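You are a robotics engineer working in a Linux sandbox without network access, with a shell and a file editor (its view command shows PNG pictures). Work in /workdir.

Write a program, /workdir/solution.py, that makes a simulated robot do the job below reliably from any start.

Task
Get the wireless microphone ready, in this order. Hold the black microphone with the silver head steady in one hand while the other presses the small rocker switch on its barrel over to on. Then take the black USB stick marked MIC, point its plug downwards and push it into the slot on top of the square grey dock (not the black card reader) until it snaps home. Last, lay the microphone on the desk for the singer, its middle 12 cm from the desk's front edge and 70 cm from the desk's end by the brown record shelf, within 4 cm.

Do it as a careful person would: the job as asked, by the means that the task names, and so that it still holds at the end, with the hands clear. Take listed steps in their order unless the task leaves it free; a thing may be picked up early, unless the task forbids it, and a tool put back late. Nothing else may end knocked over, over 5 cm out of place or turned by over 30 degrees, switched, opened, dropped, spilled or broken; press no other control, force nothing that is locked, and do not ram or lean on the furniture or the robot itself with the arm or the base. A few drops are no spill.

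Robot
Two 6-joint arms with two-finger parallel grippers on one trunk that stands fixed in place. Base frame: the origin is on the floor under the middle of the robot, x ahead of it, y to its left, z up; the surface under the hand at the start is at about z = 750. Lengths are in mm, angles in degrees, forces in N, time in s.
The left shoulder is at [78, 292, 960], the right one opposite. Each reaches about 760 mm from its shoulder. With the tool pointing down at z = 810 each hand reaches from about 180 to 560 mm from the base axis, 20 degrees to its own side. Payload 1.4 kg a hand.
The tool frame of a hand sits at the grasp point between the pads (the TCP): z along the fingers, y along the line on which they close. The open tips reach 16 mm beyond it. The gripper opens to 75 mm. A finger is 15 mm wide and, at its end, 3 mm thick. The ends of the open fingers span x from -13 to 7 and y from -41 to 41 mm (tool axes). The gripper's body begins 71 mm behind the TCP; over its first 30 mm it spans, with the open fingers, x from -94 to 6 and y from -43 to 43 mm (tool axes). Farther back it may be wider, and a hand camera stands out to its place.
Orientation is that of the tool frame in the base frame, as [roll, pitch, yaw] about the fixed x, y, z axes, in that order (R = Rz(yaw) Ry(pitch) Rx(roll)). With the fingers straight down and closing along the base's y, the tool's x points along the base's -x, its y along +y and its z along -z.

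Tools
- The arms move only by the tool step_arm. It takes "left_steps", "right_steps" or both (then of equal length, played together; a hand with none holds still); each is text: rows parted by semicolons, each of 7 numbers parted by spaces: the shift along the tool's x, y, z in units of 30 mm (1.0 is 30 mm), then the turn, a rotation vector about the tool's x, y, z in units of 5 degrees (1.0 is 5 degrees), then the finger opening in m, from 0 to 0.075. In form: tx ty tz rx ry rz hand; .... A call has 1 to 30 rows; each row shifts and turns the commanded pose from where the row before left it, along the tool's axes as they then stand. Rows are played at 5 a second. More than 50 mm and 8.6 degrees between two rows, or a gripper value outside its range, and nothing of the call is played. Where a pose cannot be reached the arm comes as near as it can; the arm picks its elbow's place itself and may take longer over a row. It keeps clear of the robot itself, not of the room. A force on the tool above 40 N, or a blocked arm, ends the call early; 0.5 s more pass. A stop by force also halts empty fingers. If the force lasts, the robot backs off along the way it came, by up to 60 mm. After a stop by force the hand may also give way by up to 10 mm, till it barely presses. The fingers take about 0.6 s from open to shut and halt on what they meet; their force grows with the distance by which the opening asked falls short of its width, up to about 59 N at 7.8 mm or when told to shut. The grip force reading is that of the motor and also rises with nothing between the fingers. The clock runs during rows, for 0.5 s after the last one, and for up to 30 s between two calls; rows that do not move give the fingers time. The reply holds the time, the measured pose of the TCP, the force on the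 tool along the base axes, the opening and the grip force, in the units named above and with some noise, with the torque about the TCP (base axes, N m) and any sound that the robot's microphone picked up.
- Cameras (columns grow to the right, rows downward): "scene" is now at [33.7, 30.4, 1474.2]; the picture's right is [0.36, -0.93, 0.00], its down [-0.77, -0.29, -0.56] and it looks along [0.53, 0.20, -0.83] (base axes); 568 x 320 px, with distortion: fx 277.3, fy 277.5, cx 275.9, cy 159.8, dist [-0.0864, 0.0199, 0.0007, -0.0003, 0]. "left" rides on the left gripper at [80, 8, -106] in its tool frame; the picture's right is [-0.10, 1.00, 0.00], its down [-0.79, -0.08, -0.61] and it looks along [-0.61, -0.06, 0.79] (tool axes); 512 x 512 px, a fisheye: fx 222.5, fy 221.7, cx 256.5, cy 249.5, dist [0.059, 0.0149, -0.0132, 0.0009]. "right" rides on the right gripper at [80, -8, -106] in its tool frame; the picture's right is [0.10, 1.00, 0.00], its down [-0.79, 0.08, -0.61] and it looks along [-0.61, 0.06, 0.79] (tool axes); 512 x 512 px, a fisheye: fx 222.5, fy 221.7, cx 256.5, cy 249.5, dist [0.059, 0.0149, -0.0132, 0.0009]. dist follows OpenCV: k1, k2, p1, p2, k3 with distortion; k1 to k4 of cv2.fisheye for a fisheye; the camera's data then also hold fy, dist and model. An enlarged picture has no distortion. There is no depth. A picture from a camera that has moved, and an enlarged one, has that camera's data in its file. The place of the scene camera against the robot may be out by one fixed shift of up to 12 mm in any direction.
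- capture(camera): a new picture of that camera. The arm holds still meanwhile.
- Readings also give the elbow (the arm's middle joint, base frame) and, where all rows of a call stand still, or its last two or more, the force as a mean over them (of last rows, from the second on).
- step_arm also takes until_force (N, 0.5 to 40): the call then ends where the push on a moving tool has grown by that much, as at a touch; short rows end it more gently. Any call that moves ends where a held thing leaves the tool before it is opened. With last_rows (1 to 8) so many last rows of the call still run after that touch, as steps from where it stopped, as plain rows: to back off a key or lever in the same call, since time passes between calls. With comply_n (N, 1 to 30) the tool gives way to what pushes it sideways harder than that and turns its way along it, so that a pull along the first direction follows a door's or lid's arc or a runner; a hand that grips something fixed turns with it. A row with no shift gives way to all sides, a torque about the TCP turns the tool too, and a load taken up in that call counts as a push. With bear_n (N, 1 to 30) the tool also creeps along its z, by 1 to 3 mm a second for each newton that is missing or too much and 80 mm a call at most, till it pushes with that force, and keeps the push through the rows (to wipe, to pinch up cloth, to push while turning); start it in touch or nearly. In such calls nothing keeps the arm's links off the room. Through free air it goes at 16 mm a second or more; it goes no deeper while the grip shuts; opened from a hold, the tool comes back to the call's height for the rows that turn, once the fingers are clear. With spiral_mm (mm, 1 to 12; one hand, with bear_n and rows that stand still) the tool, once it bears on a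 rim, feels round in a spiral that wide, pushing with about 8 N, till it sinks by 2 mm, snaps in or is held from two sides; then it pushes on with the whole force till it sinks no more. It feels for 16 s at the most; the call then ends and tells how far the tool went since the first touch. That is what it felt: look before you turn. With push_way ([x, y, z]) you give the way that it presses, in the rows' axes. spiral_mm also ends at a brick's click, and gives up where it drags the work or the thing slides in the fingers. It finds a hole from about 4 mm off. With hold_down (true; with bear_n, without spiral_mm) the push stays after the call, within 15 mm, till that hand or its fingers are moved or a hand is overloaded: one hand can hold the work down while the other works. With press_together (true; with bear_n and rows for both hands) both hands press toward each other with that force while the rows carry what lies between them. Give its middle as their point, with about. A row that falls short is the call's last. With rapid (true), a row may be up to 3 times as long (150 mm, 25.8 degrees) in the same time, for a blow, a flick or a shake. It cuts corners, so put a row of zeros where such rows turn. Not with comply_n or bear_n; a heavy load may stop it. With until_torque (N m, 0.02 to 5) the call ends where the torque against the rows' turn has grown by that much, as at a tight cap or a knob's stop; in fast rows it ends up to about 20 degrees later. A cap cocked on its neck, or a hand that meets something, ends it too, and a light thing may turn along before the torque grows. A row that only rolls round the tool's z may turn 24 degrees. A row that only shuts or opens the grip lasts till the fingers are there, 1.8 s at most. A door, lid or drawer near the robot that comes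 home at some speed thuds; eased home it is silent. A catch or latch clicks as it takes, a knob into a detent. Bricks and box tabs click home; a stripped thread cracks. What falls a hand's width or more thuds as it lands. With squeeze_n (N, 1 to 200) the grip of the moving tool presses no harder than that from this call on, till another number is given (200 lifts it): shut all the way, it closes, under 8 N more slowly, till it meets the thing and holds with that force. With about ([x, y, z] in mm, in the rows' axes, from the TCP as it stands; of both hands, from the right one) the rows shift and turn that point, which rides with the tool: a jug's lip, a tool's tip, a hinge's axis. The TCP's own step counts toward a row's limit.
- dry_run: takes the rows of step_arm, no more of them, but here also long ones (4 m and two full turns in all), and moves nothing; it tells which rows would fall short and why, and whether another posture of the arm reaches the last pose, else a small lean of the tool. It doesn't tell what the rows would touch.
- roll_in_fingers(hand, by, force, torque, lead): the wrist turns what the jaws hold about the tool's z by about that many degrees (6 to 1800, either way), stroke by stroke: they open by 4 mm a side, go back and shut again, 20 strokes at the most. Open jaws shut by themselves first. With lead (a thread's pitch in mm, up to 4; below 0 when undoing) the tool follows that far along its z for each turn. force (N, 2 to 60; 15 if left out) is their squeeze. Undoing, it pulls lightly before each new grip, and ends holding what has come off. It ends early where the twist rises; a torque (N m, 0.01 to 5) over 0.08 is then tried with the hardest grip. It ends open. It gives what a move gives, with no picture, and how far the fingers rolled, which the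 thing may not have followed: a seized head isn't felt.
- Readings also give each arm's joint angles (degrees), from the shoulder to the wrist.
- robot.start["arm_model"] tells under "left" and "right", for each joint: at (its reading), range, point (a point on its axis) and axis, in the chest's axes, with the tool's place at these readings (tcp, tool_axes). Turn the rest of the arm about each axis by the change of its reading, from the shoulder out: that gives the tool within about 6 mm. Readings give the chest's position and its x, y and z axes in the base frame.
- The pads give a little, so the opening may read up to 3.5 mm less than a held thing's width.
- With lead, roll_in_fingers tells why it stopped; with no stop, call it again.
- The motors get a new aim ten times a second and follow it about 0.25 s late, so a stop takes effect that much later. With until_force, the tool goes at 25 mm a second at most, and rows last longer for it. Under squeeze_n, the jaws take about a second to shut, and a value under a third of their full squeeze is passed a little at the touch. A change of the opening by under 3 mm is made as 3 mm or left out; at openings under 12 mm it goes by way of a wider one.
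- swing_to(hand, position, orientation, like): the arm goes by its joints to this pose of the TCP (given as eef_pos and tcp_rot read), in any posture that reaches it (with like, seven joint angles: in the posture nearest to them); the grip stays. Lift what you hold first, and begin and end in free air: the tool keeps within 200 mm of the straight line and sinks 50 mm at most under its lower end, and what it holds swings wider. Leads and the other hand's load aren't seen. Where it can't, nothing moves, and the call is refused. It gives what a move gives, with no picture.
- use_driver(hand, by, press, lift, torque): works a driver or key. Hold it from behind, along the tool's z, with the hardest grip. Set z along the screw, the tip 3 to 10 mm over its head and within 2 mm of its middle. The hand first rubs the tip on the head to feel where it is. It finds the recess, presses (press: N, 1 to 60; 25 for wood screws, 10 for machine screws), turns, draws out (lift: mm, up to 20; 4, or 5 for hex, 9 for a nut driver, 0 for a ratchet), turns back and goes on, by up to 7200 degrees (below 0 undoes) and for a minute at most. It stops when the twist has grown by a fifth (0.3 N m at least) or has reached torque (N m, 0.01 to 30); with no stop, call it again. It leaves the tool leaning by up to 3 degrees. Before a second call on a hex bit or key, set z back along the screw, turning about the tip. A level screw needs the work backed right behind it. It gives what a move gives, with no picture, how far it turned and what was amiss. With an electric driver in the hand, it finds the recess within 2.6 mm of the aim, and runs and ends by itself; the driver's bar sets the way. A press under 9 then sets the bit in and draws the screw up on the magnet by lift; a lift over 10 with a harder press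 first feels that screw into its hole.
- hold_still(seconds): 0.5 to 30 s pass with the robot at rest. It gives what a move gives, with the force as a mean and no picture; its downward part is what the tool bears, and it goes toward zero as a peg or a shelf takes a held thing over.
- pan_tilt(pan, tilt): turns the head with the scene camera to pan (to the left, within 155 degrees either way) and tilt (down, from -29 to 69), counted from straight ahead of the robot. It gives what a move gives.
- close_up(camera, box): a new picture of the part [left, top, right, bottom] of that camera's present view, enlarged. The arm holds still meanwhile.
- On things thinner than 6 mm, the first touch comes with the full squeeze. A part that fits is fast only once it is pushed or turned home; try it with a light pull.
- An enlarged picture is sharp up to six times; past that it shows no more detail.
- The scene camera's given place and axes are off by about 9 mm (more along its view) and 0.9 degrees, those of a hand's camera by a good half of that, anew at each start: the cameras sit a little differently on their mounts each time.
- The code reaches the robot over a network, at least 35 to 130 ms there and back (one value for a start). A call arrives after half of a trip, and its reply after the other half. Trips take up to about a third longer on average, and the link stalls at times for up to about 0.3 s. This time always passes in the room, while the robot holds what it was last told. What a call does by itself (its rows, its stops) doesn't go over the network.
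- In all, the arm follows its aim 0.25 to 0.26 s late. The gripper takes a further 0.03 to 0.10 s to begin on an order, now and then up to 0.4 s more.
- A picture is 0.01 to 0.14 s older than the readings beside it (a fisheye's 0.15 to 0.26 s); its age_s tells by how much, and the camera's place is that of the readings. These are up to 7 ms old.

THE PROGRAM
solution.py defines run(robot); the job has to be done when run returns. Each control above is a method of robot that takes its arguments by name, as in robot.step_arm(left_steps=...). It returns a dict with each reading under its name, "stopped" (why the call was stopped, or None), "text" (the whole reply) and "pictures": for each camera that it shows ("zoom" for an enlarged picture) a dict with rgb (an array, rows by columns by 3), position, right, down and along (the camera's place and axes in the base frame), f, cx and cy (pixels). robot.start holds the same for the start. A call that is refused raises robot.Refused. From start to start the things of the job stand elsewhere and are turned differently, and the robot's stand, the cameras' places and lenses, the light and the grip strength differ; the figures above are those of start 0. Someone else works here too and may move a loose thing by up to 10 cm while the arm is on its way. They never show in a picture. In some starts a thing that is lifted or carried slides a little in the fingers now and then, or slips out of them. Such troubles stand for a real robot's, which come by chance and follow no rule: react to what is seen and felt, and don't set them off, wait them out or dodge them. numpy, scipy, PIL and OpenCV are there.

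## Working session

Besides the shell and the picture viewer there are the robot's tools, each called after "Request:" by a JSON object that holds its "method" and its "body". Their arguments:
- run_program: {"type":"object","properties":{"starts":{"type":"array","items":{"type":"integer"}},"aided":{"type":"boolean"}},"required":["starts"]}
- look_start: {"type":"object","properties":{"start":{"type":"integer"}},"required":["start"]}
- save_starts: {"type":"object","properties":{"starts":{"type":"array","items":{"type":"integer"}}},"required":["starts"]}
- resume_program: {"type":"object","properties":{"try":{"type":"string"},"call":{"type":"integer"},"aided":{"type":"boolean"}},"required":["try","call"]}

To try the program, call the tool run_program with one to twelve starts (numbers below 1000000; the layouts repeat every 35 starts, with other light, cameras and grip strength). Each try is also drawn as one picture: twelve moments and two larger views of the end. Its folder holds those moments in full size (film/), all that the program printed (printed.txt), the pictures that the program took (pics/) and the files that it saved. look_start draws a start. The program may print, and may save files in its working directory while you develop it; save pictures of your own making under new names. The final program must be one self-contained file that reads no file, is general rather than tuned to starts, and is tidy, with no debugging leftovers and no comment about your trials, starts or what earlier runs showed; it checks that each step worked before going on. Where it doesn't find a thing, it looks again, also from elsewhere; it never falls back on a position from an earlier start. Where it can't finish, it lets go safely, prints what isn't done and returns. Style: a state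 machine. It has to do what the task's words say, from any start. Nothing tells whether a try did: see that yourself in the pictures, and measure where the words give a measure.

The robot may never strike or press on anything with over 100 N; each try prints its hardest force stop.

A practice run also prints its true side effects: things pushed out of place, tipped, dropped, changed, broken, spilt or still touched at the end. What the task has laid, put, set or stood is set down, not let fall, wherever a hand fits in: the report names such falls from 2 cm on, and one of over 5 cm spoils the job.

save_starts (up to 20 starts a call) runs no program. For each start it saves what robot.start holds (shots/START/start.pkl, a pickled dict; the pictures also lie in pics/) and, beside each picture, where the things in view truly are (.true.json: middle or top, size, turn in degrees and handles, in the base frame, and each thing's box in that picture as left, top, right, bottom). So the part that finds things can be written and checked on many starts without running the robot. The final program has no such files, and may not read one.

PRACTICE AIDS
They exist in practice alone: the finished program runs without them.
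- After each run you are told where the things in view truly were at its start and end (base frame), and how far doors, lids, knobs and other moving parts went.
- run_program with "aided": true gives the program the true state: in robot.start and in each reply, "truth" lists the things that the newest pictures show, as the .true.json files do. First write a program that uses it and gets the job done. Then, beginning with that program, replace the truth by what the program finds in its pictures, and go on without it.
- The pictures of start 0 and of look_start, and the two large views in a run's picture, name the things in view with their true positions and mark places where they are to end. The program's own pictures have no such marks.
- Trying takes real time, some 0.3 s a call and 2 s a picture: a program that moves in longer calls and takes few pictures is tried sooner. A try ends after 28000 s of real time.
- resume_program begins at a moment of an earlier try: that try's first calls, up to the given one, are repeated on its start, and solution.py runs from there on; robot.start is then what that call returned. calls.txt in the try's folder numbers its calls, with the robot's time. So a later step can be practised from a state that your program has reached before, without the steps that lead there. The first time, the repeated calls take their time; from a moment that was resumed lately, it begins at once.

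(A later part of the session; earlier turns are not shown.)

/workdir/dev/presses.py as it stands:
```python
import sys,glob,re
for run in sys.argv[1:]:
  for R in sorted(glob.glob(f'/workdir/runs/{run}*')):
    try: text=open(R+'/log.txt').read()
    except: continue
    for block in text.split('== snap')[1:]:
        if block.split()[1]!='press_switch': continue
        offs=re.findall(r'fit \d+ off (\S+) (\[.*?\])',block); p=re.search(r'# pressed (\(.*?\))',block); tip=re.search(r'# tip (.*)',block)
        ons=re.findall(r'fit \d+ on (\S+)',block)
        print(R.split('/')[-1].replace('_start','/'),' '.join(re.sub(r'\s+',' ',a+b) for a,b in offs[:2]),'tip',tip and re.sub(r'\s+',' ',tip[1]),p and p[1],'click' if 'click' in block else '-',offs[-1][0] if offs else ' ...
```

```bash
cd /workdir && for s in 165 167; do grep -B16 "do not see each other" runs/093_start$s/log.txt | cut -c1-170; done; python3 dev/presses.py 093 | cut -c1-120
```

```text
125 219.3 l n3  [402.9, 14.7, 767.9] [174.2, 3.7, -152.8] F[0.9, -0.6, 0.5] o39.7/0.0 
# touch 2.9
# touched [  0.7 -29.8  -1.5] [-4.7 -3.9  2. ] [ 0.1 -0.3  0. ]
126 221.1 l n5  [403.3, 14.5, 767.9] [174.3, 3.7, -152.8] F[1.6, 0.2, 0.4] o17.9/60.5 
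127 222.8 l n6  [402.7, 15.3, 794.8] [174.0, 3.6, -152.8] F[-0.2, -0.7, -2.3] o17.9/59.8 
== snap 11 hand_over call 127 t 222.8
   fit 21 stick 0.94 [ 0.8  1.1 -1.5] [-0.4  0.7  0.4]
# travel left -3 3 [21, 40]
130 228.8 l n16  [401.0, 11.9, 831.8] [-146.9, -48.0, -131.1] F[1.1, -1.5, -2.7] o17.9/60.4 
131 230.0 l n3  [400.7, 11.6, 831.8] [-146.9, -48.0, -131.2] F[0.5, -0.8, 0.8] o17.9/59.6 
   fit 22 stick 0.96 [ 0.4  0.3 -0.5] [-0.  -0.1 -0.1]
# travel right 0 3 [174, 20]
134 238.1 r n30  [373.0, -61.0, 851.2] [-131.3, 62.2, -60.5] F[0.9, -1.1, 1.4] o53.6/0.1 
   fit 23 stick 0.62 [-0.2 -1.7 33.1] [ 0.3 -1.7 -0.9]
   fit 24 other 0.42 [5.8 1.  0.1] [-0.4 -4.  -1.8]
# guide [0. 0. 0.] [0. 0. 0.]
!! hand_over: the hands do not see each other
90 158.9 l n2  [377.3, 2.4, 769.1] [-177.5, 10.1, 135.3] F[-0.3, 1.5, -0.3] o40.3/0.0 
# touched [-2.  10.5 -2.5] [ 5.3  1.7 -1. ] [0.6 0.4 0.1]
91 160.7 l n5  [376.9, 2.0, 769.1] [-177.4, 10.1, 135.3] F[-0.5, 1.9, 0.3] o17.8/57.3 
92 162.4 l n6  [376.4, 2.8, 797.0] [-177.4, 9.8, 135.3] F[0.5, 0.0, -1.9] o17.8/57.0 
== snap 9 hand_over call 92 t 162.4
   fit 19 stick 0.95 [ 0.1  0.2 -2.2] [ 0.6  0.5 -0.2]
# travel left 0 1 [21, 26]
95 168.4 l n16  [382.8, 86.6, 802.7] [176.6, -21.2, -137.2] F[0.3, -0.5, -0.3] o17.8/57.3 
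96 169.6 l n3  [382.5, 86.7, 802.9] [176.6, -21.2, -137.4] F[-0.8, 0.3, -0.5] o17.8/56.6 
   fit 20 stick 0.97 [ 0.8 -0.5 -0.2] [0. 0. 0.]
# travel right -6 3 [173, 19]
99 177.8 r n30  [354.6, 16.4, 817.1] [-113.1, 16.2, -22.0] F[1.9, -0.4, 3.5] o54.0/0.0 
100 178.8 r n2  [354.3, 16.6, 817.1] [-113.0, 16.1, -21.9] F[1.3, 0.2, 2.3] o54.0/0.0 
   fit 21 stick 0.72 [-2.3  9.  20. ] [ 4.2 -1.7 -1. ]
   fit 22 other 0.45 [-2.2 24.3  1.1] [-2.8 -0.6  0.6]
# guide [0. 0. 0.] [0. 0. 0.]
!! hand_over: the hands do not see each other
093/160 0.87[-0. 0.7 -0.3] 0.97[-0.3 0.4 -0.6] tip [-0.2 -0.1 4.9] None click 0.56 0.92
093/161 0.96[-0.4 -0.6 -0.9] 0.88[ 0.3 -0.9 -0.2] tip [0. 0.7 6.6] None click 0.61 0.92
093/162 0.89[-0.8 -0.8 -1.1] 0.83[-0. -1.1 -0.5] tip [0.1 0.1 6.3] None click 0.51 0.85
093/163 0.67[-0.5 -0.8 -1. ] 0.79[ 0.1 -1.1 -0.5] tip [-0.8 1. 6.7] None click 0.54 0.75
093/164 0.74[-0.3 -0.8 -1. ] 0.79[ 0.1 -0.5 -1. ] tip [-0.5 -0.1 5.8] None click 0.42 0.87
093/165 0.73[-0.7 -1.3 -1.3] 0.72[ 0.4 -1.3 -0.3] tip [-0.3 1. 5.9] None click 0.57 0.84
093/166 0.97[-0.9 -0.5 -1.5] 0.94[-0.3 -0.4 -1.3] tip [-0.4 1.1 5.5] None click 0.60 0.92
093/167 0.79[-1. -1.7 -1.2] 0.89[-0.4 -1.3 -0.7] tip [-0.4 1.3 7.5] None click 0.56 0.84
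093/168 0.87[-1.1 -0.8 -1.2] 0.85[-0.6 -1.3 -0.7] tip [-0.4 1. 6.6] None click 0.52 0.85
093/169 0.86[-0.7 -1.1 -1.2] 0.81[-0.3 -1.3 -0.5] tip [-0. -0.2 5.8] None click 0.49 0.89
093/177 0.81[ 0.3 0.1 -0.4] 0.89[ 0.2 0.2 -0.4] tip [-0.8 -0.5 4.8] None click 0.51 0.87
093/193 0.87[-1.3 -1.4 -1. ] 0.78[-0.5 -2.4 -0.3] tip [-0.6 1.3 6.9] None click 0.65 0.91
```

```bash
cd /workdir; ls; wc -l src/*; cat dev/build.sh; cat src/p1*
```

```text
__pycache__
dev
pics
runs
shots
solution.py
src
src_ctx10a
src_ctx11a
src_ctx12a
src_ctx14a
src_ctx15a
src_ctx15b
src_ctx9a
start0
  166 src/p1_geometry.py
  236 src/p2_vision.py
  248 src/p3_things.py
  359 src/p4_arm.py
  246 src/p5_plans.py
  596 src/p6_job.py
 1851 total
#!/bin/bash
# build.sh [experiment.py] -> solution.py with debug hooks;  build.sh final -> tidy program; build.sh resume RUN N [experiment.py]
cd /workdir
if [ "$1" = final ]; then cat src/p*.py | grep -vE '^\s*(say|tr|peek)\(' > solution.py
elif [ "$1" = resume ]; then R=$(ls -d /workdir/runs/$2*|head -1); (cat src/p*.py ${4:+dev/$4}; echo "RESUME='$R/snap$3.pkl'"; cat dev/debug.py) > solution.py; basename $R; grep "== snap $3 " $R/log.txt
else cat src/p*.py ${1:+dev/$1} dev/debug.py > solution.py; fi
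python3 -m py_compile solution.py
from contextlib import suppress

import cv2
import numpy as np
from scipy.spatial.distance import cdist
from scipy.spatial.transform import Rotation

DESK = 750.0
AHEAD, LEFT, UP = np.eye(3)


# ---------------------------------------------------------------- geometry

def unit(v):
    return v / np.linalg.norm(v, axis=-1, keepdims=True)


def heading(degrees):
    return np.array([np.cos(np.radians(degrees)), np.sin(np.radians(degrees)), 0.0])


def bearing(v):
    return np.degrees(np.arctan2(v[1], v[0]))


def turn(vector):
    return Rotation.from_rotvec(vector, degrees=True).as_matrix()


class Pose:
    """A rigid transform: place p (mm) and axes R (columns)."""

    def __init__(self, p=(0, 0, 0), R=np.eye(3)):
        self.p, self.R = np.array(p, float), np.array(R, float)

    def __matmul__(self, other):
        if isinstance(other, Pose):
            return Pose(self.p + self.R @ other.p, self.R @ other.R)
        return np.asarray(other, float) @ self.R.T + self.p

    def inv(self):
        return Pose(-self.R.T @ self.p, self.R.T)

    def moved(self, shift, by=None):
        """Shifted, and turned about its own origin (base axes; mm, degrees)."""
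        return Pose(self.p + shift, self.R if by is None else turn(by) @ self.R)

    def way_to(self, other):
        """The shift and turn that lead to the other pose."""
        return other.p - self.p, Rotation.from_matrix(other.R @ self.R.T).as_rotvec(degrees=True)

    def gap_to(self, other):
        return tuple(np.linalg.norm(part) for part in self.way_to(other))

    def line_to(self, other, mm=30.0, degrees=6.0):
        """Even steps that end at the other pose."""
        shift, by = self.way_to(other)
        count = int(max(np.linalg.norm(shift) / mm, np.linalg.norm(by) / degrees)) + 1
        return [self.moved(shift * k / count, by * k / count) for k in range(1, count + 1)]


def flat(place, yaw):
    return Pose(place, turn(yaw * UP))


def leaning(way, side, lean, point, place):
    """A tool that points along way, leant toward side (its camera's side), with one of its points at a place."""
    c, s = np.cos(np.radians(lean)), np.sin(np.radians(lean))
    x, z = side * c + way * s, way * c - side * s
    R = np.column_stack([x, np.cross(z, x), z])
    return Pose(place - R @ point, R)


# ---------------------------------------------------------------- the arms' build

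SHOULDERS = {"left": np.array([60.0, 300.0, 960.0]), "right": np.array([60.0, -300.0, 960.0])}
JOINT_LOW, JOINT_HIGH = np.array([-148, -88, 12, -88, -88, -118]), np.array([173, 118, 175, 88, 88, 118])
UPPER_ARM, FOREARM, FOREARM_BEND, WRIST_LINK = 264.0, np.hypot(245, 60), np.arctan2(60, 245), 74.1
STIFFNESS = np.array([80, 80, 80, 10, 10, 10]) * 1000 * np.radians(1) ** 2  # N mm for each square degree
FRICTION = np.array([0.12, 0.75, 0.25, 0.2, 0.2, 0.3])  # degrees that a joint trails before it moves
WRIST = np.array([-44.0, 0.0, -166.3])
LENS = np.array([80.0, 0.0, -106.0])
TIP, FINGER_END, HEEL = np.array([[5.8, 0.0, 16.0], [1.3, 0.0, 16.0], [-5.5, 0.0, 16.0]])


def joints_for(side, tool):
    """Joint angles for a tool pose, or None out of reach."""
    x, z, wrist = tool.R[:, 0], tool.R[:, 2], tool @ WRIST - SHOULDERS[side]
    out = heading(bearing(wrist))
    across = np.array([-out[1], out[0], 0.0])
    pitch = np.arctan2(z[2], z @ out)
    far, high = wrist @ out - 20 - WRIST_LINK * np.cos(pitch), wrist[2] - WRIST_LINK * np.sin(pitch)
    span = np.hypot(far, high)
    if not 60 < span < UPPER_ARM + FOREARM:
        return None
    upper = np.arctan2(high, far) + np.arccos((UPPER_ARM ** 2 + span ** 2 - FOREARM ** 2) / (2 * UPPER_ARM * span))
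    elbow = np.arccos((span ** 2 - UPPER_ARM ** 2 - FOREARM ** 2) / (2 * UPPER_ARM * FOREARM)) + FOREARM_BEND
    bend = (upper - elbow - pitch + np.pi) % (2 * np.pi) - np.pi
    roll = np.arctan2(x @ across, tool.R[:, 1] @ across)
    return np.degrees([np.arctan2(out[1], out[0]), np.pi / 2 - upper, elbow, bend, np.arcsin(z @ across), roll])


def tool_at(side, joints):
    """The tool pose for joint angles."""
    swing, lift, elbow, bend, yaw, roll = joints
    pose = flat(SHOULDERS[side], swing) @ Pose(20 * AHEAD, turn(lift * LEFT))
    pose = pose @ Pose(UPPER_ARM * UP, turn(elbow * LEFT)) @ Pose((-60, 0, 245), turn(bend * LEFT))
    return pose @ Pose(WRIST_LINK * UP, turn(-yaw * AHEAD) @ turn(roll * UP)) @ Pose(-WRIST)


def levers(side, joints, point):
    """How far a point of the tool goes for a degree of each joint."""
    place = tool_at(side, joints) @ point
    return np.array([(tool_at(side, joints + nudge) @ point - place) / 0.01 for nudge in 0.01 * np.eye(6)])


def slack(side, *tools):
    """How many degrees the nearest joint stays from its end in these poses, with 3 mm of spare reach as one degree."""
    least = 90.0
    for tool in tools:
        joints = joints_for(side, tool)
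        if joints is None:
            return -90.0
        spare = (UPPER_ARM + FOREARM) * (1 - np.cos((np.radians(joints[2]) - FOREARM_BEND) / 2))
        least = min(least, (joints - JOINT_LOW).min(), (JOINT_HIGH - joints).min(), spare / 3)
    return least


class Balls:
    """A body as a set of spheres, for clearances."""

    def __init__(self, centres=np.zeros((0, 3)), radii=np.zeros(0)):
        self.centres, self.radii = centres, radii

    @staticmethod
    def along(*chains):
        """From chains (first ball, last ball, count), each ball as x, y, z, radius."""
        rows = np.vstack([np.linspace(first, last, count) for first, last, count in chains])
        return Balls(rows[:, :3], rows[:, 3])

    def at(self, pose):
        return Balls(pose @ self.centres, self.radii)

    def __add__(self, other):
        return Balls(np.vstack([self.centres, other.centres]), np.append(self.radii, other.radii))

    def gap(self, other):
        return (cdist(self.centres, other.centres) - self.radii[:, None] - other.radii).min(initial=999.0)

    def height(self):
        return (self.centres[:, 2] - self.radii).min() - DESK


CHEST = Balls.along(*[((x, -350, 845, 50), (x, 350, 845, 50), 24) for x in (70, 130)],
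                    *[((60, y, 900, 75), (60, y, 980, 75), 3) for y in (-300, 300)])  # the plate and the arms' feet on it


def hand_body(opening):
    """The gripper with its camera and wrist, without the last 25 mm of the fingers."""
    chains = [((-44, 0, -105, 42), (-44, 0, -150, 34), 3), ((-44, 0, -180, 52), (-44, 0, -200, 52), 2),
              ((-10, 0, -115, 7), (70, 0, -115, 7), 8), ((88, -8, -116, 18), (88, 8, -116, 18), 2)]
    for sign in (-1, 1):
        near, far = sign * (opening / 2 + 4), sign * (opening / 2 + 13)
        chains += [((-4, near, -10, 5), (-7, far, -66, 14), 6), ((-26, near, -10, 5), (-68, far, -64, 13), 7),
                   ((-7, far, -70, 14), (-82, far, -70, 14), 6), ((-7, sign * 31, -80, 14), (-82, sign * 31, -80, 14), 6)]
    return Balls.along(*chains)
```

```bash
cd /workdir; cat src/p2*
```

```text
# ---------------------------------------------------------------- fitting shapes to pictures

# How a part stands out from its surround, as (layer of the view, sense).
DARK, LIGHT, EITHER, BLACK, BY_BLACK = (0, 1), (0, -1), (0, 0), (1, 1), (1, 0)


class View:
    """A picture with its camera, whose given place is corrected by a pose."""

    def __init__(self, picture, correction=Pose()):
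        self.rgb = picture["rgb"]
        self.eye = correction @ picture["position"]
        self.axes = np.array([picture["right"], picture["down"], picture["along"]], float) @ correction.R.T
        self.focal = np.array([picture["f"], picture.get("fy", picture["f"])])
        self.centre = np.array([picture["cx"], picture["cy"]])
        self.model, self.dist = picture.get("model"), picture.get("dist")
        self.grey = self.rgb.astype(np.float32).mean(axis=2)
        self.level = cv2.GaussianBlur(np.sqrt(self.grey + 4), (0, 0), 0.8)
        self.layers = self.level, self.unshadowed()

    def unshadowed(self):
        """A layer in which only black things are dark: shadows keep the desk's warm hue."""
        hue = cv2.GaussianBlur(np.log((self.rgb[..., 0] + np.float32(3)) / (self.rgb[..., 2] + np.float32(3))), (0, 0), 1.5)
        dim, lit = np.percentile(self.level, [30, 85])
        unclipped = self.rgb.max(axis=2) <= max(245, np.percentile(self.rgb.max(axis=2), 20))
        desk = np.median(hue[unclipped & (self.level >= np.percentile(self.level[unclipped], 85))])
        span = np.clip(desk - np.percentile(hue[self.level <= dim], 15), 0.06, 0.3)
        warm = 0.5 + 3 * (hue - desk + min(span / 2, span - 0.085)) / max(span, 0.12)
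        warm = cv2.erode(warm, cv2.getStructuringElement(cv2.MORPH_ELLIPSE, (5, 5)))
        return 1.5 * cv2.GaussianBlur(np.clip(np.maximum(warm, 3 * self.level / lit - 1.9), 0, 1), (0, 0), 0.6)

    def boost(self, point):
        """Makes the faint steps on a dark thing at that place count."""
        self.layers = [8 * np.log(cv2.GaussianBlur(self.grey, (0, 0), 0.1 * self.pixels_per_mm(point)) + 4)]

    def project(self, points):
        q = (np.asarray(points, float) - self.eye) @ self.axes.T
        r = np.maximum(np.hypot(q[..., 0], q[..., 1]), 1e-9)
        if self.model == "fisheye":
            t = np.arctan2(r, q[..., 2])
            bent = t * np.polyval([*self.dist[::-1], 1], t * t)
        else:
            bent = r / np.maximum(q[..., 2], 1e-3)
            if self.model:
                bent = bent * np.polyval([self.dist[1], self.dist[0], 1], bent * bent)
        return q[..., :2] * (bent / r)[..., None] * self.focal + self.centre

    def ray(self, uv):
        """The line of sight through a pixel of an enlarged picture."""
        return unit(np.append((uv - self.centre) / self.focal, 1.0) @ self.axes)

    def at_height(self, point, height):
        """Where the line of sight through a point meets that height."""
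        return self.eye + (point - self.eye) * (height - self.eye[2]) / (point[2] - self.eye[2])

    def sample(self, image, uv):
        uv = np.asarray(uv, np.float32)
        flat = uv.reshape(-1, uv.shape[-2], 2)
        out = cv2.remap(image, flat[..., 0], flat[..., 1], cv2.INTER_LINEAR, borderMode=cv2.BORDER_REPLICATE)
        return out.reshape(uv.shape[:-1] + image.shape[2:])

    def shows(self, uv, margin=2):
        size = np.array(self.grey.shape[::-1])
        return np.all((uv >= margin) & (uv <= size - 1 - margin), axis=-1)

    def pixels_per_mm(self, point):
        return self.focal[0] / max((point - self.eye) @ self.axes[2], 30.0)


def rounded_box(low, high, radius=0.0):
    """Points whose hull is a box with rounded edges."""
    low, high = np.array(low, float), np.array(high, float)
    a, b = np.meshgrid(np.radians(np.linspace(0, 90, 5)), np.radians(np.linspace(0, 90, 5)))
    octant = np.stack([np.cos(a) * np.cos(b), np.sin(a) * np.cos(b), np.sin(b)], -1).reshape(-1, 3)
    signs = np.array([[x, y, z] for x in (-1, 1) for y in (-1, 1) for z in (-1, 1)])
    reach = (high - low) / 2 - radius + radius * octant
    return np.unique(((low + high) / 2 + signs[:, None] * reach).reshape(-1, 3), axis=0)


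def inside(uv, polygon, margin=0.0):
    """Which pixels lie in a convex polygon that has been widened by the margin."""
    side = unit(np.roll(polygon, -1, 0) - polygon)
    gap = uv[:, None] - polygon
    return np.all(gap[..., 0] * side[:, 1] - gap[..., 1] * side[:, 0] < margin, axis=1)


def hull(view, points):
    uv = view.project(points)
    order = cv2.convexHull(uv.astype(np.float32), returnPoints=False)[:, 0]
    return order, uv[order]


def trace(points, uv, spacing):
    """Even samples along a closed line, with their outward normals in the picture."""
    points, uv = np.vstack([points, points[:1]]), np.vstack([uv, uv[:1]])
    step = np.diff(uv, axis=0)
    length = np.hypot(*step.T) + 1e-9
    run = np.concatenate([[0], np.cumsum(length)])
    at = np.arange(spacing / 2, run[-1], max(spacing, run[-1] / 1500))
    k = np.searchsorted(run, at) - 1
    part = ((at - run[k]) / length[k])[:, None]
    sense = np.sign(np.sum(uv[:-1, 0] * uv[1:, 1] - uv[1:, 0] * uv[:-1, 1]))
    normal = sense * step[k, ::-1] * [1, -1] / length[k, None]
    return points[k] * (1 - part) + points[k + 1] * part, normal


class Shape:
    """Convex solids and printed marks, each with its tone. A solid hides the outlines of those after it and of those with
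    its own tone; one without a tone hides all."""

    def __init__(self, solids, marks=()):
        self.solids, self.marks = solids, marks

    def edges(self, view, pose, spacing, covers=()):
        hulls = [hull(view, pose @ points) for points, _ in self.solids]
        found = []
        for i, ((points, tone), (order, uv)) in enumerate(zip(self.solids, hulls)):
            if tone is None:
                continue
            X, normal = trace(points[order], uv, spacing)
            at = view.project(pose @ X)
            free = np.ones(len(X), bool)
            for j, (_, other) in enumerate(hulls):
                if j < i or j > i and self.solids[j][1] in (None, tone):
                    free &= ~inside(at, other, 1.0)
            found.append((X[free], normal[free], np.tile(tone, (free.sum(), 1))))
        for line, outward, tone in self.marks:
            X, normal = trace(line, view.project(pose @ line), spacing)
            free = np.sum(unit(pose.inv() @ view.eye - X) * outward(X), axis=1) > 0.15
            found.append((X[free], normal[free], np.tile(tone, (free.sum(), 1))))
        X, normal, tone = (np.concatenate(column) for column in zip(*found))
        at = view.project(pose @ X)
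        free = np.ones(len(X), bool)
        for cover in covers:
            free &= ~inside(at, hull(view, cover)[1], 4.0)
        return X[free], normal[free], tone[free]


def rises(view, uv, normal, tone, steps, span):
    """How much the picture changes in the expected sense over a span of steps along the samples' normals."""
    across, layer, sense = uv[:, None] + steps[:, None] * normal[:, None], tone[:, :1], tone[:, 1:]
    profile = np.choose(layer, [view.sample(image, across) for image in view.layers])
    change = profile[:, span:] - profile[:, :-span]
    return np.where(sense, change * sense, np.abs(change))


def nearest_edges(view, uv, normal, tone, reach):
    """For each sample: how far along its normal the best edge lies, and how strong that is."""
    s = np.arange(-reach - 1.5, reach + 1.6, 0.5)
    slope = rises(view, uv, normal, tone, s, 4) / 2
    s, left, mid, right = s[3:-3], slope[:, :-2], slope[:, 1:-1], slope[:, 2:]
    merit = np.sqrt(np.maximum(mid, 0)) * np.exp(-0.5 * (s / reach) ** 2) * ((mid >= left) & (mid > right))
    rows, k = np.arange(len(uv)), merit.argmax(axis=1)
    left, mid, right = left[rows, k], mid[rows, k], right[rows, k]
    fine = 0.25 * (left - right) / np.minimum(left - 2 * mid + right, -1e-6)
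    return s[k] + np.clip(fine, -0.5, 0.5), np.where(merit[rows, k] > 0, mid, 0)


def refine(view, shape, pose, guess, spread, covers=(), reaches=(2, 1.4, 1, 0.7, 0.5)):
    """Fits the shape's edges to the picture. spread: how far the guess may be off along and about its axes."""
    prior = np.kron(np.eye(2), guess.R.T) / np.array(spread, float)[:, None]
    for reach in np.maximum(2, np.array(reaches) * view.pixels_per_mm(pose.p)):
        X, normal, tone = shape.edges(view, pose, 4.0, covers)
        uv = view.project(pose @ X)
        X, uv, normal, tone = (column[view.shows(uv)] for column in (X, uv, normal, tone))
        if len(X) < 12:
            return pose, 0.0
        gap, strength = nearest_edges(view, uv, normal, tone, reach)
        slope = np.column_stack([
            np.sum((view.project(pose.moved(d[:3], d[3:]) @ X) - uv) * normal, axis=1) / 0.01
            for d in 0.01 * np.eye(6)])
        trust = np.clip(strength / 0.4, 0, 1)
        off, step = np.concatenate(guess.way_to(pose)), np.zeros(6)
        for width in (reach, reach / 2, reach / 3, reach / 4):
            weight = trust / (1 + ((gap - slope @ step) / width) ** 2) ** 2 / max(4.0, reach ** 2)
            system = slope.T @ (slope * weight[:, None]) + prior.T @ prior
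            step = np.linalg.solve(system, slope.T @ (gap * weight) - prior.T @ prior @ off)
        pose = pose.moved(step[:3], step[3:])
    change = rises(view, view.project(pose @ X), normal, tone, np.array([-reach, reach]), 1)
    return pose, float(np.mean(np.tanh(change / 0.6)))


def search(view, shape, guesses, radius, covers=(), keep=3, grain=1.2):
    """Slides each guess over the picture by up to radius (mm); gives the poses whose edges agree best."""
    density = view.pixels_per_mm(np.mean([guess.p for guess in guesses], axis=0))
    scale = min(1.0, 1 / (grain * density))
    r = int(radius * density * scale) + 1
    fields = []
    for image in view.layers:
        small = cv2.GaussianBlur(cv2.resize(image, None, fx=scale, fy=scale, interpolation=cv2.INTER_AREA), (0, 0), 1)
        slopes = np.gradient(small)
        fields.append([np.pad(slope / (np.hypot(*slopes) + 0.25), 2 * r) for slope in slopes])
    found = []
    for guess in guesses:
        X, normal, tone = shape.edges(view, guess, 2.5 / scale, covers)
        corners = np.rint((view.project(guess @ X) + 0.5) * scale - 0.5).astype(int) + r
        total = np.zeros((2 * r + 1, 2 * r + 1), np.float32)
        for (u, v), (nu, nv), (layer, sense) in zip(corners, normal.astype(np.float32), tone.tolist()):
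            down, right = fields[layer]
            if 0 <= u < right.shape[1] - 2 * r and 0 <= v < right.shape[0] - 2 * r:
                window = np.s_[v:v + 2 * r + 1, u:u + 2 * r + 1]
                agree = nu * right[window] + nv * down[window]
                total += agree * sense if sense else np.abs(agree)
        v, u = np.unravel_index(total.argmax(), total.shape)
        sight = view.ray(view.project(guess.p) + (np.array([u, v]) - r) / scale)
        place = view.eye + sight * np.linalg.norm(guess.p - view.eye)
        found.append((total.max() / max(len(X), 1), Pose(place, guess.R)))
    return [pose for _, pose in sorted(found, key=lambda item: -item[0])[:keep]]


def locate(view, shape, guess, spread, radius, covers=(), tries=14):
    """The pose near the guess that fits the picture best, and the share of its edges that were found. Each band of
    distances from the camera gets its own try."""
    dice = np.random.default_rng(0)
    best, score = guess, -1.0
    for share in (1.0, 0.4, 0.15):
        centre, reach = best, radius * share
        for band in np.linspace(-reach, reach, tries * max(2, int(reach / 6))).reshape(-1, tries):
            turns = dice.uniform(-1.7, 1.7, (tries, 3)) * spread[3:] * share @ guess.R.T
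            guesses = [centre.moved(depth * unit(centre.p - view.eye), by) for depth, by in zip(band, turns)]
            start, = search(view, shape, guesses, reach + 2, covers, keep=1, grain=max(0.7, reach / 40))
            pose, fit = refine(view, shape, start, guess, spread, covers)
            if fit > score:
                best, score = pose, fit
    near = refine(view, shape, guess, guess, spread, covers, reaches=(3, 2, 1.4, 1, 0.7, 0.5))  # shadows can lure the search off
    return near if near[1] > score else (best, score)


def recognise(view, shape, guesses, spread, radius):
    """The same from many guesses at a thing on the desk, whose height is known."""
    starts = search(view, shape, guesses, radius)
    fits = [locate(view, shape, Pose(view.at_height(start.p, guesses[0].p[2]), start.R), spread, radius / 3, tries=6)
            for start in starts]
    return max(fits, key=lambda fit: fit[1])
```

```bash
cd /workdir; cat src/p3*
```

```text
# ---------------------------------------------------------------- the things

def lathe(*profile):
    """Points of a round body about the x axis, from (x, radius) pairs."""
    return np.array([(x, *r * heading(a)[:2]) for x, r in profile for a in range(0, 360, 10)])


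def printed(corners, height, tone):
    return np.array([(x, y, height) for x, y in corners]), lambda points: UP, tone


def oblong(left, right, low, high):
    return [(left, low), (right, low), (right, high), (left, high)]


def arc(x, half_x, half_y, first, last):
    return [(x + half_x * heading(a)[0], half_y * heading(a)[1]) for a in np.linspace(first, last, 17)]


# The microphone: x runs to its head, z to its switch.
MIC = Shape([(lathe((-97.5, 12.5), (-96.8, 14), (-95, 14.6), (5, 16.6)), BLACK), (lathe((4, 16.6), (44, 20.7)), BLACK),
             (lathe((44, 22.4), (48.5, 25.6), (81, 25.6), (98, 16), (101.5, 8)), None)],
            [(lathe((44, 21)), lambda points: unit(points * [0, 1, 1]), BY_BLACK)] * 2)
MIC_BODY = Balls.along(((-84, 0, 0, 16), (40, 0, 0, 21), 10), ((62, 0, 0, 26), (74, 0, 0, 26), 2))
SWITCH = np.array([-21.5, 0.0, 19.0])
PRESS_POINT = np.array([-19.0, -1.0, 23.5])
MIC_WEIGHT, MIC_BALANCE = 2.1, 15 * AHEAD


def rocker(angle):
    """The switch as it stands out of the barrel, with its I and O."""

    def on_top(corners):
        return Pose((-21.5, 0, 15.8), turn(angle * LEFT)) @ [(x, y, 5.2) for x, y in corners]

    foot = [(x, y, 16.2) for x, y in oblong(-29.3, -13.7, -4.1, 4.1)]
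    marks = (oblong(2.4, 5.4, -0.28, 0.28), LIGHT), (arc(-4, 1.5, 1.5, 0, 339), LIGHT), (arc(-4, 0.8, 0.8, 0, 339), DARK)
    return Shape([(np.vstack([on_top(oblong(-7.7, 7.7, -3.8, 3.8)), foot]), EITHER)],
                 [(on_top(line), lambda points: UP, tone) for line, tone in marks] * 2)


SWITCH_OFF, SWITCH_ON = rocker(-10), rocker(10)

# The stick: x runs to its plug, z out of its label.
LETTER_M = [(5.5, 4.6), (3.7, 4.6), (3.7, -3.1), (1.7, 4.6), (0.2, 4.6), (-1.9, -3.1), (-1.9, 4.6), (-3.6, 4.6),
            (-3.6, -4.6), (-0.9, -4.6), (0.9, 2.1), (2.8, -4.6), (5.5, -4.6)]
LETTER_C = arc(-13, -4.75, 4.85, 32, 328) + arc(-13, -2.6, 3.05, 328, 32)
STICK_CASE, STICK_PLUG = rounded_box([-27, -9.5, -4.5], [15, 9.5, 4.5], 1.5), rounded_box([14, -6, -2.25], [27, 6, 2.25])
STICK = Shape([(STICK_CASE, DARK), (STICK_PLUG, EITHER)],
              [printed(letter, 4.6, LIGHT) for letter in (LETTER_M, oblong(-7.25, -5.35, -4.6, 4.6), LETTER_C)])
STICK_CLOSE = Shape([(STICK_CASE, EITHER), (STICK_PLUG, EITHER)], STICK.marks)
COLOURED_STICK = Shape(STICK.solids)
STICK_BODY = Balls.along(((-20, 0, 0, 10), (20, 0, 0, 10), 5))

# The dock: its origin is the slot, y runs to its back, away from the words "label to back".
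SLOT = [printed(oblong(-6.4, 6.4, -2.6, 2.6), 0, DARK)]
WORDS = [printed(oblong(left, right, -23.1, -19.5), 0, LIGHT) for left, right in ((-19.4, -5.3), (-2.7, 2.8), (5.3, 19.2))]
DOCK = Shape([(rounded_box([-35, -35, -27.5], [35, 35, 0], 5.7), EITHER)], SLOT * 4 + WORDS * 2)
SEAMS = [(flat((0, 0, 0), yaw) @ [(35, y, z) for y, z in oblong(-29, 29, -19.8, -18.4)], lambda points, yaw=yaw: heading(yaw), DARK)
         for yaw in (0, 90, 180, 270)]
DOCK_CLOSE = Shape(DOCK.solids, SLOT * 4 + WORDS + SEAMS)
DOCK_BODY = Balls.along(*[((-23, y, -13, 14), (23, y, -13, 14), 4) for y in (-23, -8, 8, 23)])


def mic_lying(place, yaw, roll=0.0):
    return flat((place[0], place[1], DESK + 21.5), yaw) @ Pose(R=turn(-4 * LEFT) @ turn(roll * AHEAD))


def stick_lying(place, yaw, roll=0):
    return flat((place[0], place[1], DESK + (9.5 if roll % 180 else 4.5)), yaw) @ Pose(R=turn(roll * AHEAD))


def roll_of(pose):
    return np.degrees(np.arctan2(pose.R[2, 1], pose.R[2, 2]))


def patch(view, pose, left, right, low, high, height):
    """The colours on an oblong of a thing."""
    x, y = np.meshgrid(np.linspace(left, right, 24), np.linspace(low, high, 8))
    points = np.stack([x, y, np.full_like(x, height)], axis=-1)
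    return view.sample(view.rgb, view.project(pose @ points)).reshape(-1, 3).astype(float)


def find_switch(view, mic, state, covers, span):
    """The microphone, slid and rolled (by up to span) to where its switch is seen; and how well that fits."""
    guesses = [mic @ Pose(R=turn(roll * AHEAD)) for roll in range(-span, span + 1, 8)]
    guesses = [guess for guess in guesses if guess.R[:, 2] @ unit(view.eye - guess @ SWITCH) > 0.25
               and view.shows(view.project(guess @ SWITCH), 50)]
    fits = [refine(view, state, start, guess, (4, 1, 1, 4, 0.3, 0.3), covers, reaches=(0.7, 0.5, 0.3))
            for guess in guesses for start in search(view, state, [guess], 4, covers, grain=0.2)]
    return max(fits, key=lambda fit: fit[1], default=(mic, 0.0))


def switch_roll(view, mic):
    """How far the lying microphone is rolled, by the lump that its switch makes on the barrel. If that is hidden, a guess:
    a rolling microphone stops where its switch meets the desk."""
    toward = mic.inv() @ view.eye
    rolls = np.degrees(np.arctan2(-toward[1], toward[2]) + np.arcsin(np.linspace(-1, 1, 41)))
    top = SWITCH + [(x, y, 0) for x in range(-5, 6) for y in range(-3, 4)]
    levels = np.array([[view.sample(view.level, view.project(mic @ Pose(along * AHEAD, turn(roll * AHEAD)) @ top)).mean()
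                        for along in (-17, 0, 17)] for roll in rolls])
    steps = levels[:, 1:2] - levels[:, ::2]
    lump = np.maximum(steps.min(axis=1), -steps.max(axis=1))
    return rolls[lump.argmax()] if lump.max() > 1.2 else 135.0


def find_mic(view, place):
    """Only a black barrel with a lighter head counts."""
    guesses = [mic_lying(view.at_height(place, DESK + 21.5), yaw) for yaw in range(0, 360, 8)]
    mic, score = recognise(view, MIC, guesses, (20, 20, 20, 0.1, 1.5, 4), 70)
    mic = Pose(view.at_height(mic.p, DESK + 21.5), mic.R)
    barrel, head = (np.percentile(patch(view, mic, *span, -8, 8, 0), share) for span, share in (((-90, 30), 80), ((58, 88), 50)))
    return mic, score if barrel < min(0.8 * head, 0.45 * np.percentile(view.grey, 70)) else 0.0


def magnification(view, mic):
    """How much larger than life the desk looks, as the camera's given height is not exact; by the microphone's length."""
    seen = lying = mic_lying(mic.p, bearing(mic.R[:, 0]))
    for _ in range(3):
        seen, _ = refine(view, MIC, seen, Pose(seen.p, lying.R), (60, 60, 60, 0.1, 0.3, 4))
    return np.clip((view.eye - lying.p)[2] / (view.eye - seen.p)[2], 0.97, 1.04)


def find_stick(view, place):
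    """Only a black stick counts. It shows the right label, or that faces away and its outline fits all the better."""
    best, score = None, 0.0
    for roll in (0, 180, 90, -90):
        guesses = [stick_lying(place, yaw, roll) for yaw in range(0, 360, 10)]
        stick, fit = recognise(view, STICK, guesses, (20, 20, 15, 1, 1, 5), 18) if abs(roll) != 90 else \
            recognise(view, STICK, guesses, (20, 15, 20, 1, 5, 1), 18)
        fit -= 0.12 if roll else 0
        top = patch(view, flat(stick.p, bearing(stick.R[:, 0])), -24, 12, -3, 3, guesses[0].p[2] - DESK).max(axis=1)
        lettered = np.ptp(np.percentile(top, [15, 85])) > 0.2 * np.median(view.grey)
        if np.percentile(top, 15) < 0.42 * np.median(view.grey) and lettered == (roll == 0) and fit > score:
            best, score = stick_lying(view.at_height(stick.p, guesses[0].p[2]), bearing(stick.R[:, 0]), roll), fit
        if score > 0.75:
            break
    return best, score


def find_coloured_stick(view, place):
    guesses = [stick_lying(view.at_height(place, DESK + 7), yaw) for yaw in range(0, 360, 10)]
    stick, fit = recognise(view, COLOURED_STICK, guesses, (20, 20, 15, 1, 1, 5), 12)
    return stick_lying(view.at_height(stick.p, DESK + 4.5), bearing(stick.R[:, 0])), fit


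def find_dock(view, place):
    """Only a box with words beside its slot counts, and not a black one."""
    tilts = [np.zeros(3)] + [18 * heading(way) for way in range(0, 360, 60)]
    guesses = [flat(view.at_height(place, DESK + 18) + 11 * UP, yaw).moved(0, by) for yaw in range(0, 360, 10) for by in tilts]
    starts = search(view, DOCK, guesses, 45, keep=3, grain=1.0)
    fits = [locate(view, DOCK, Pose(view.at_height(start.p, DESK + 32), start.R), (1.5, 1.5, 8, 10, 10, 4), 3, tries=20)
            for start in starts]
    dock, score = max(fits, key=lambda fit: fit[1])
    black = np.median(patch(view, dock, -20, 20, 6, 26, 0)) < 0.25 * np.percentile(view.grey, 70)
    height = DESK + 27.5 * dock.R[2, 2] + 33 * np.abs(dock.R[2, :2]).sum()
    return Pose(view.at_height(dock.p, height), dock.R), 0.0 if black else score


# ---------------------------------------------------------------- the desk, from the head's camera

def disc(mm, cell):
    return cv2.getStructuringElement(cv2.MORPH_ELLIPSE, (int(mm / cell) | 1,) * 2)


class Desk:
    """The desk's top as seen from above: its corner by the shelf, and what is dark or coloured on it."""

    CELL = 3.0

    def __init__(self, view, corner=None):
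        x, y = np.meshgrid(np.arange(100, 1300, self.CELL), np.arange(-700, 800, self.CELL), indexing="ij")
        self.grid = np.stack([x, y, np.full_like(x, DESK)], axis=-1)
        uv = view.project(self.grid)
        shown = view.shows(uv)
        self.corner = corner or self.find_corner(np.log(view.sample(view.grey, uv) + 25), shown)
        rgb = view.sample(view.rgb, uv).astype(np.float32)
        light, tint = rgb.max(axis=2), np.log(rgb + 10) - np.log(rgb + 10).mean(axis=2, keepdims=True)
        bare = cv2.blur(cv2.morphologyEx(light, cv2.MORPH_CLOSE, np.ones((41, 41))), (9, 9))
        self.on_top = shown & (self.margin(self.grid) > 4)
        self.darkness = np.clip(1 - light / np.maximum(bare, 1), 0, 1) * self.on_top
        self.black = (light < 0.33 * np.percentile(light[self.on_top], 70)) & self.on_top
        self.tint = cv2.blur(tint - np.median(tint[self.on_top], axis=0), (5, 5))

    def find_corner(self, level, shown):
        """The corner's frame: x runs along the front edge away from the shelf's end, y into the desk."""
        slope = np.stack(np.gradient(cv2.GaussianBlur(level, (0, 0), 1.2)), axis=-1)
        strong = shown & (np.hypot(slope[..., 0], slope[..., 1]) > 0.02)
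        places, slope = self.grid[strong][:, :2], slope[strong]

        def brightest_step(angles, chosen):
            lines = []
            for angle in angles:
                normal = heading(angle)[:2]
                rise = slope[chosen] @ normal
                rise = np.clip(rise, 0, 0.2) * (rise > 0.95 * np.hypot(*slope[chosen].T))
                votes = np.convolve(np.bincount((places[chosen] @ normal + 2000).astype(int), rise, 4000), np.hanning(11), "same")
                lines.append((votes.max(), angle, votes.argmax() - 1999.5))
            return max(lines)[1:]

        inward, front = brightest_step(np.arange(-80, 10, 0.5), np.hypot(*places.T) < 1000)
        depth = places @ heading(inward)[:2] - front
        along, end = brightest_step(np.arange(-3, 3.1, 0.5) + inward - 90, (depth > 10) & (depth < 350))
        corner = np.linalg.solve([heading(inward)[:2], heading(along)[:2]], [front, end])
        return flat((*corner, DESK), inward - 90)

    def margin(self, points):
        """How far points lie inside the front edge and the end."""
        return (self.corner.inv() @ points)[..., :2].min(axis=-1)

    def spots(self, length, width, count, last, grey=False):
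        """The places within reach that look most like a black or grey oblong of that size. The pose in which it was
        last seen, if there is one, and the places near that come first."""
        near = np.s_[40:250, 60:410]
        grid, darkness = self.grid[near], self.darkness[near]
        likeness = np.exp(-((darkness - 0.6) / 0.2) ** 2) if grey else np.minimum(darkness, 0.6)
        u, v = np.mgrid[-40:41, -40:41] * self.CELL
        merit = np.zeros_like(likeness)
        for c, s, _ in map(heading, range(0, 180, 12)):
            beyond = np.maximum(np.abs(u * c + v * s) - length / 2, np.abs(v * c - u * s) - width / 2)
            body, ring = beyond < 0, (beyond > 4) & (beyond < 10 + width / 3)
            merit = np.maximum(merit, cv2.filter2D(likeness, -1, np.float32(body / body.sum() - ring / ring.sum())))
        merit *= self.on_top[near]
        if last:
            yield last.p
            merit *= np.exp(-np.linalg.norm(grid - last.p, axis=-1) / 400)
        for _ in range(count):
            place = grid.reshape(-1, 3)[merit.argmax()]
            yield place
            merit[np.linalg.norm(grid - place, axis=-1) < length * 0.6] = 0

    def coloured(self, point):
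        """For red, green and blue: the place near a point that has the most of it."""
        near = self.on_top & (np.linalg.norm(self.grid - point, axis=-1) < 230)
        return self.grid[near][self.tint[near].argmax(axis=0)]

    def clutter(self, known):
        """Black things other than the known ones, as balls; wide ones count as taller."""
        found = Balls()
        for width, radius, stride in ((24, 13, 4), (130, 38, 10)):
            core = cv2.erode(cv2.morphologyEx(self.black.astype(np.uint8), cv2.MORPH_OPEN, disc(width, self.CELL)),
                             disc(1.5 * radius, self.CELL))
            centres = self.grid[::stride, ::stride][core[::stride, ::stride] > 0] + radius * UP
            centres = centres[(cdist(centres, known.centres) - known.radii).min(axis=1) > 16]
            found += Balls(centres, np.full(len(centres), radius))
        return found
```

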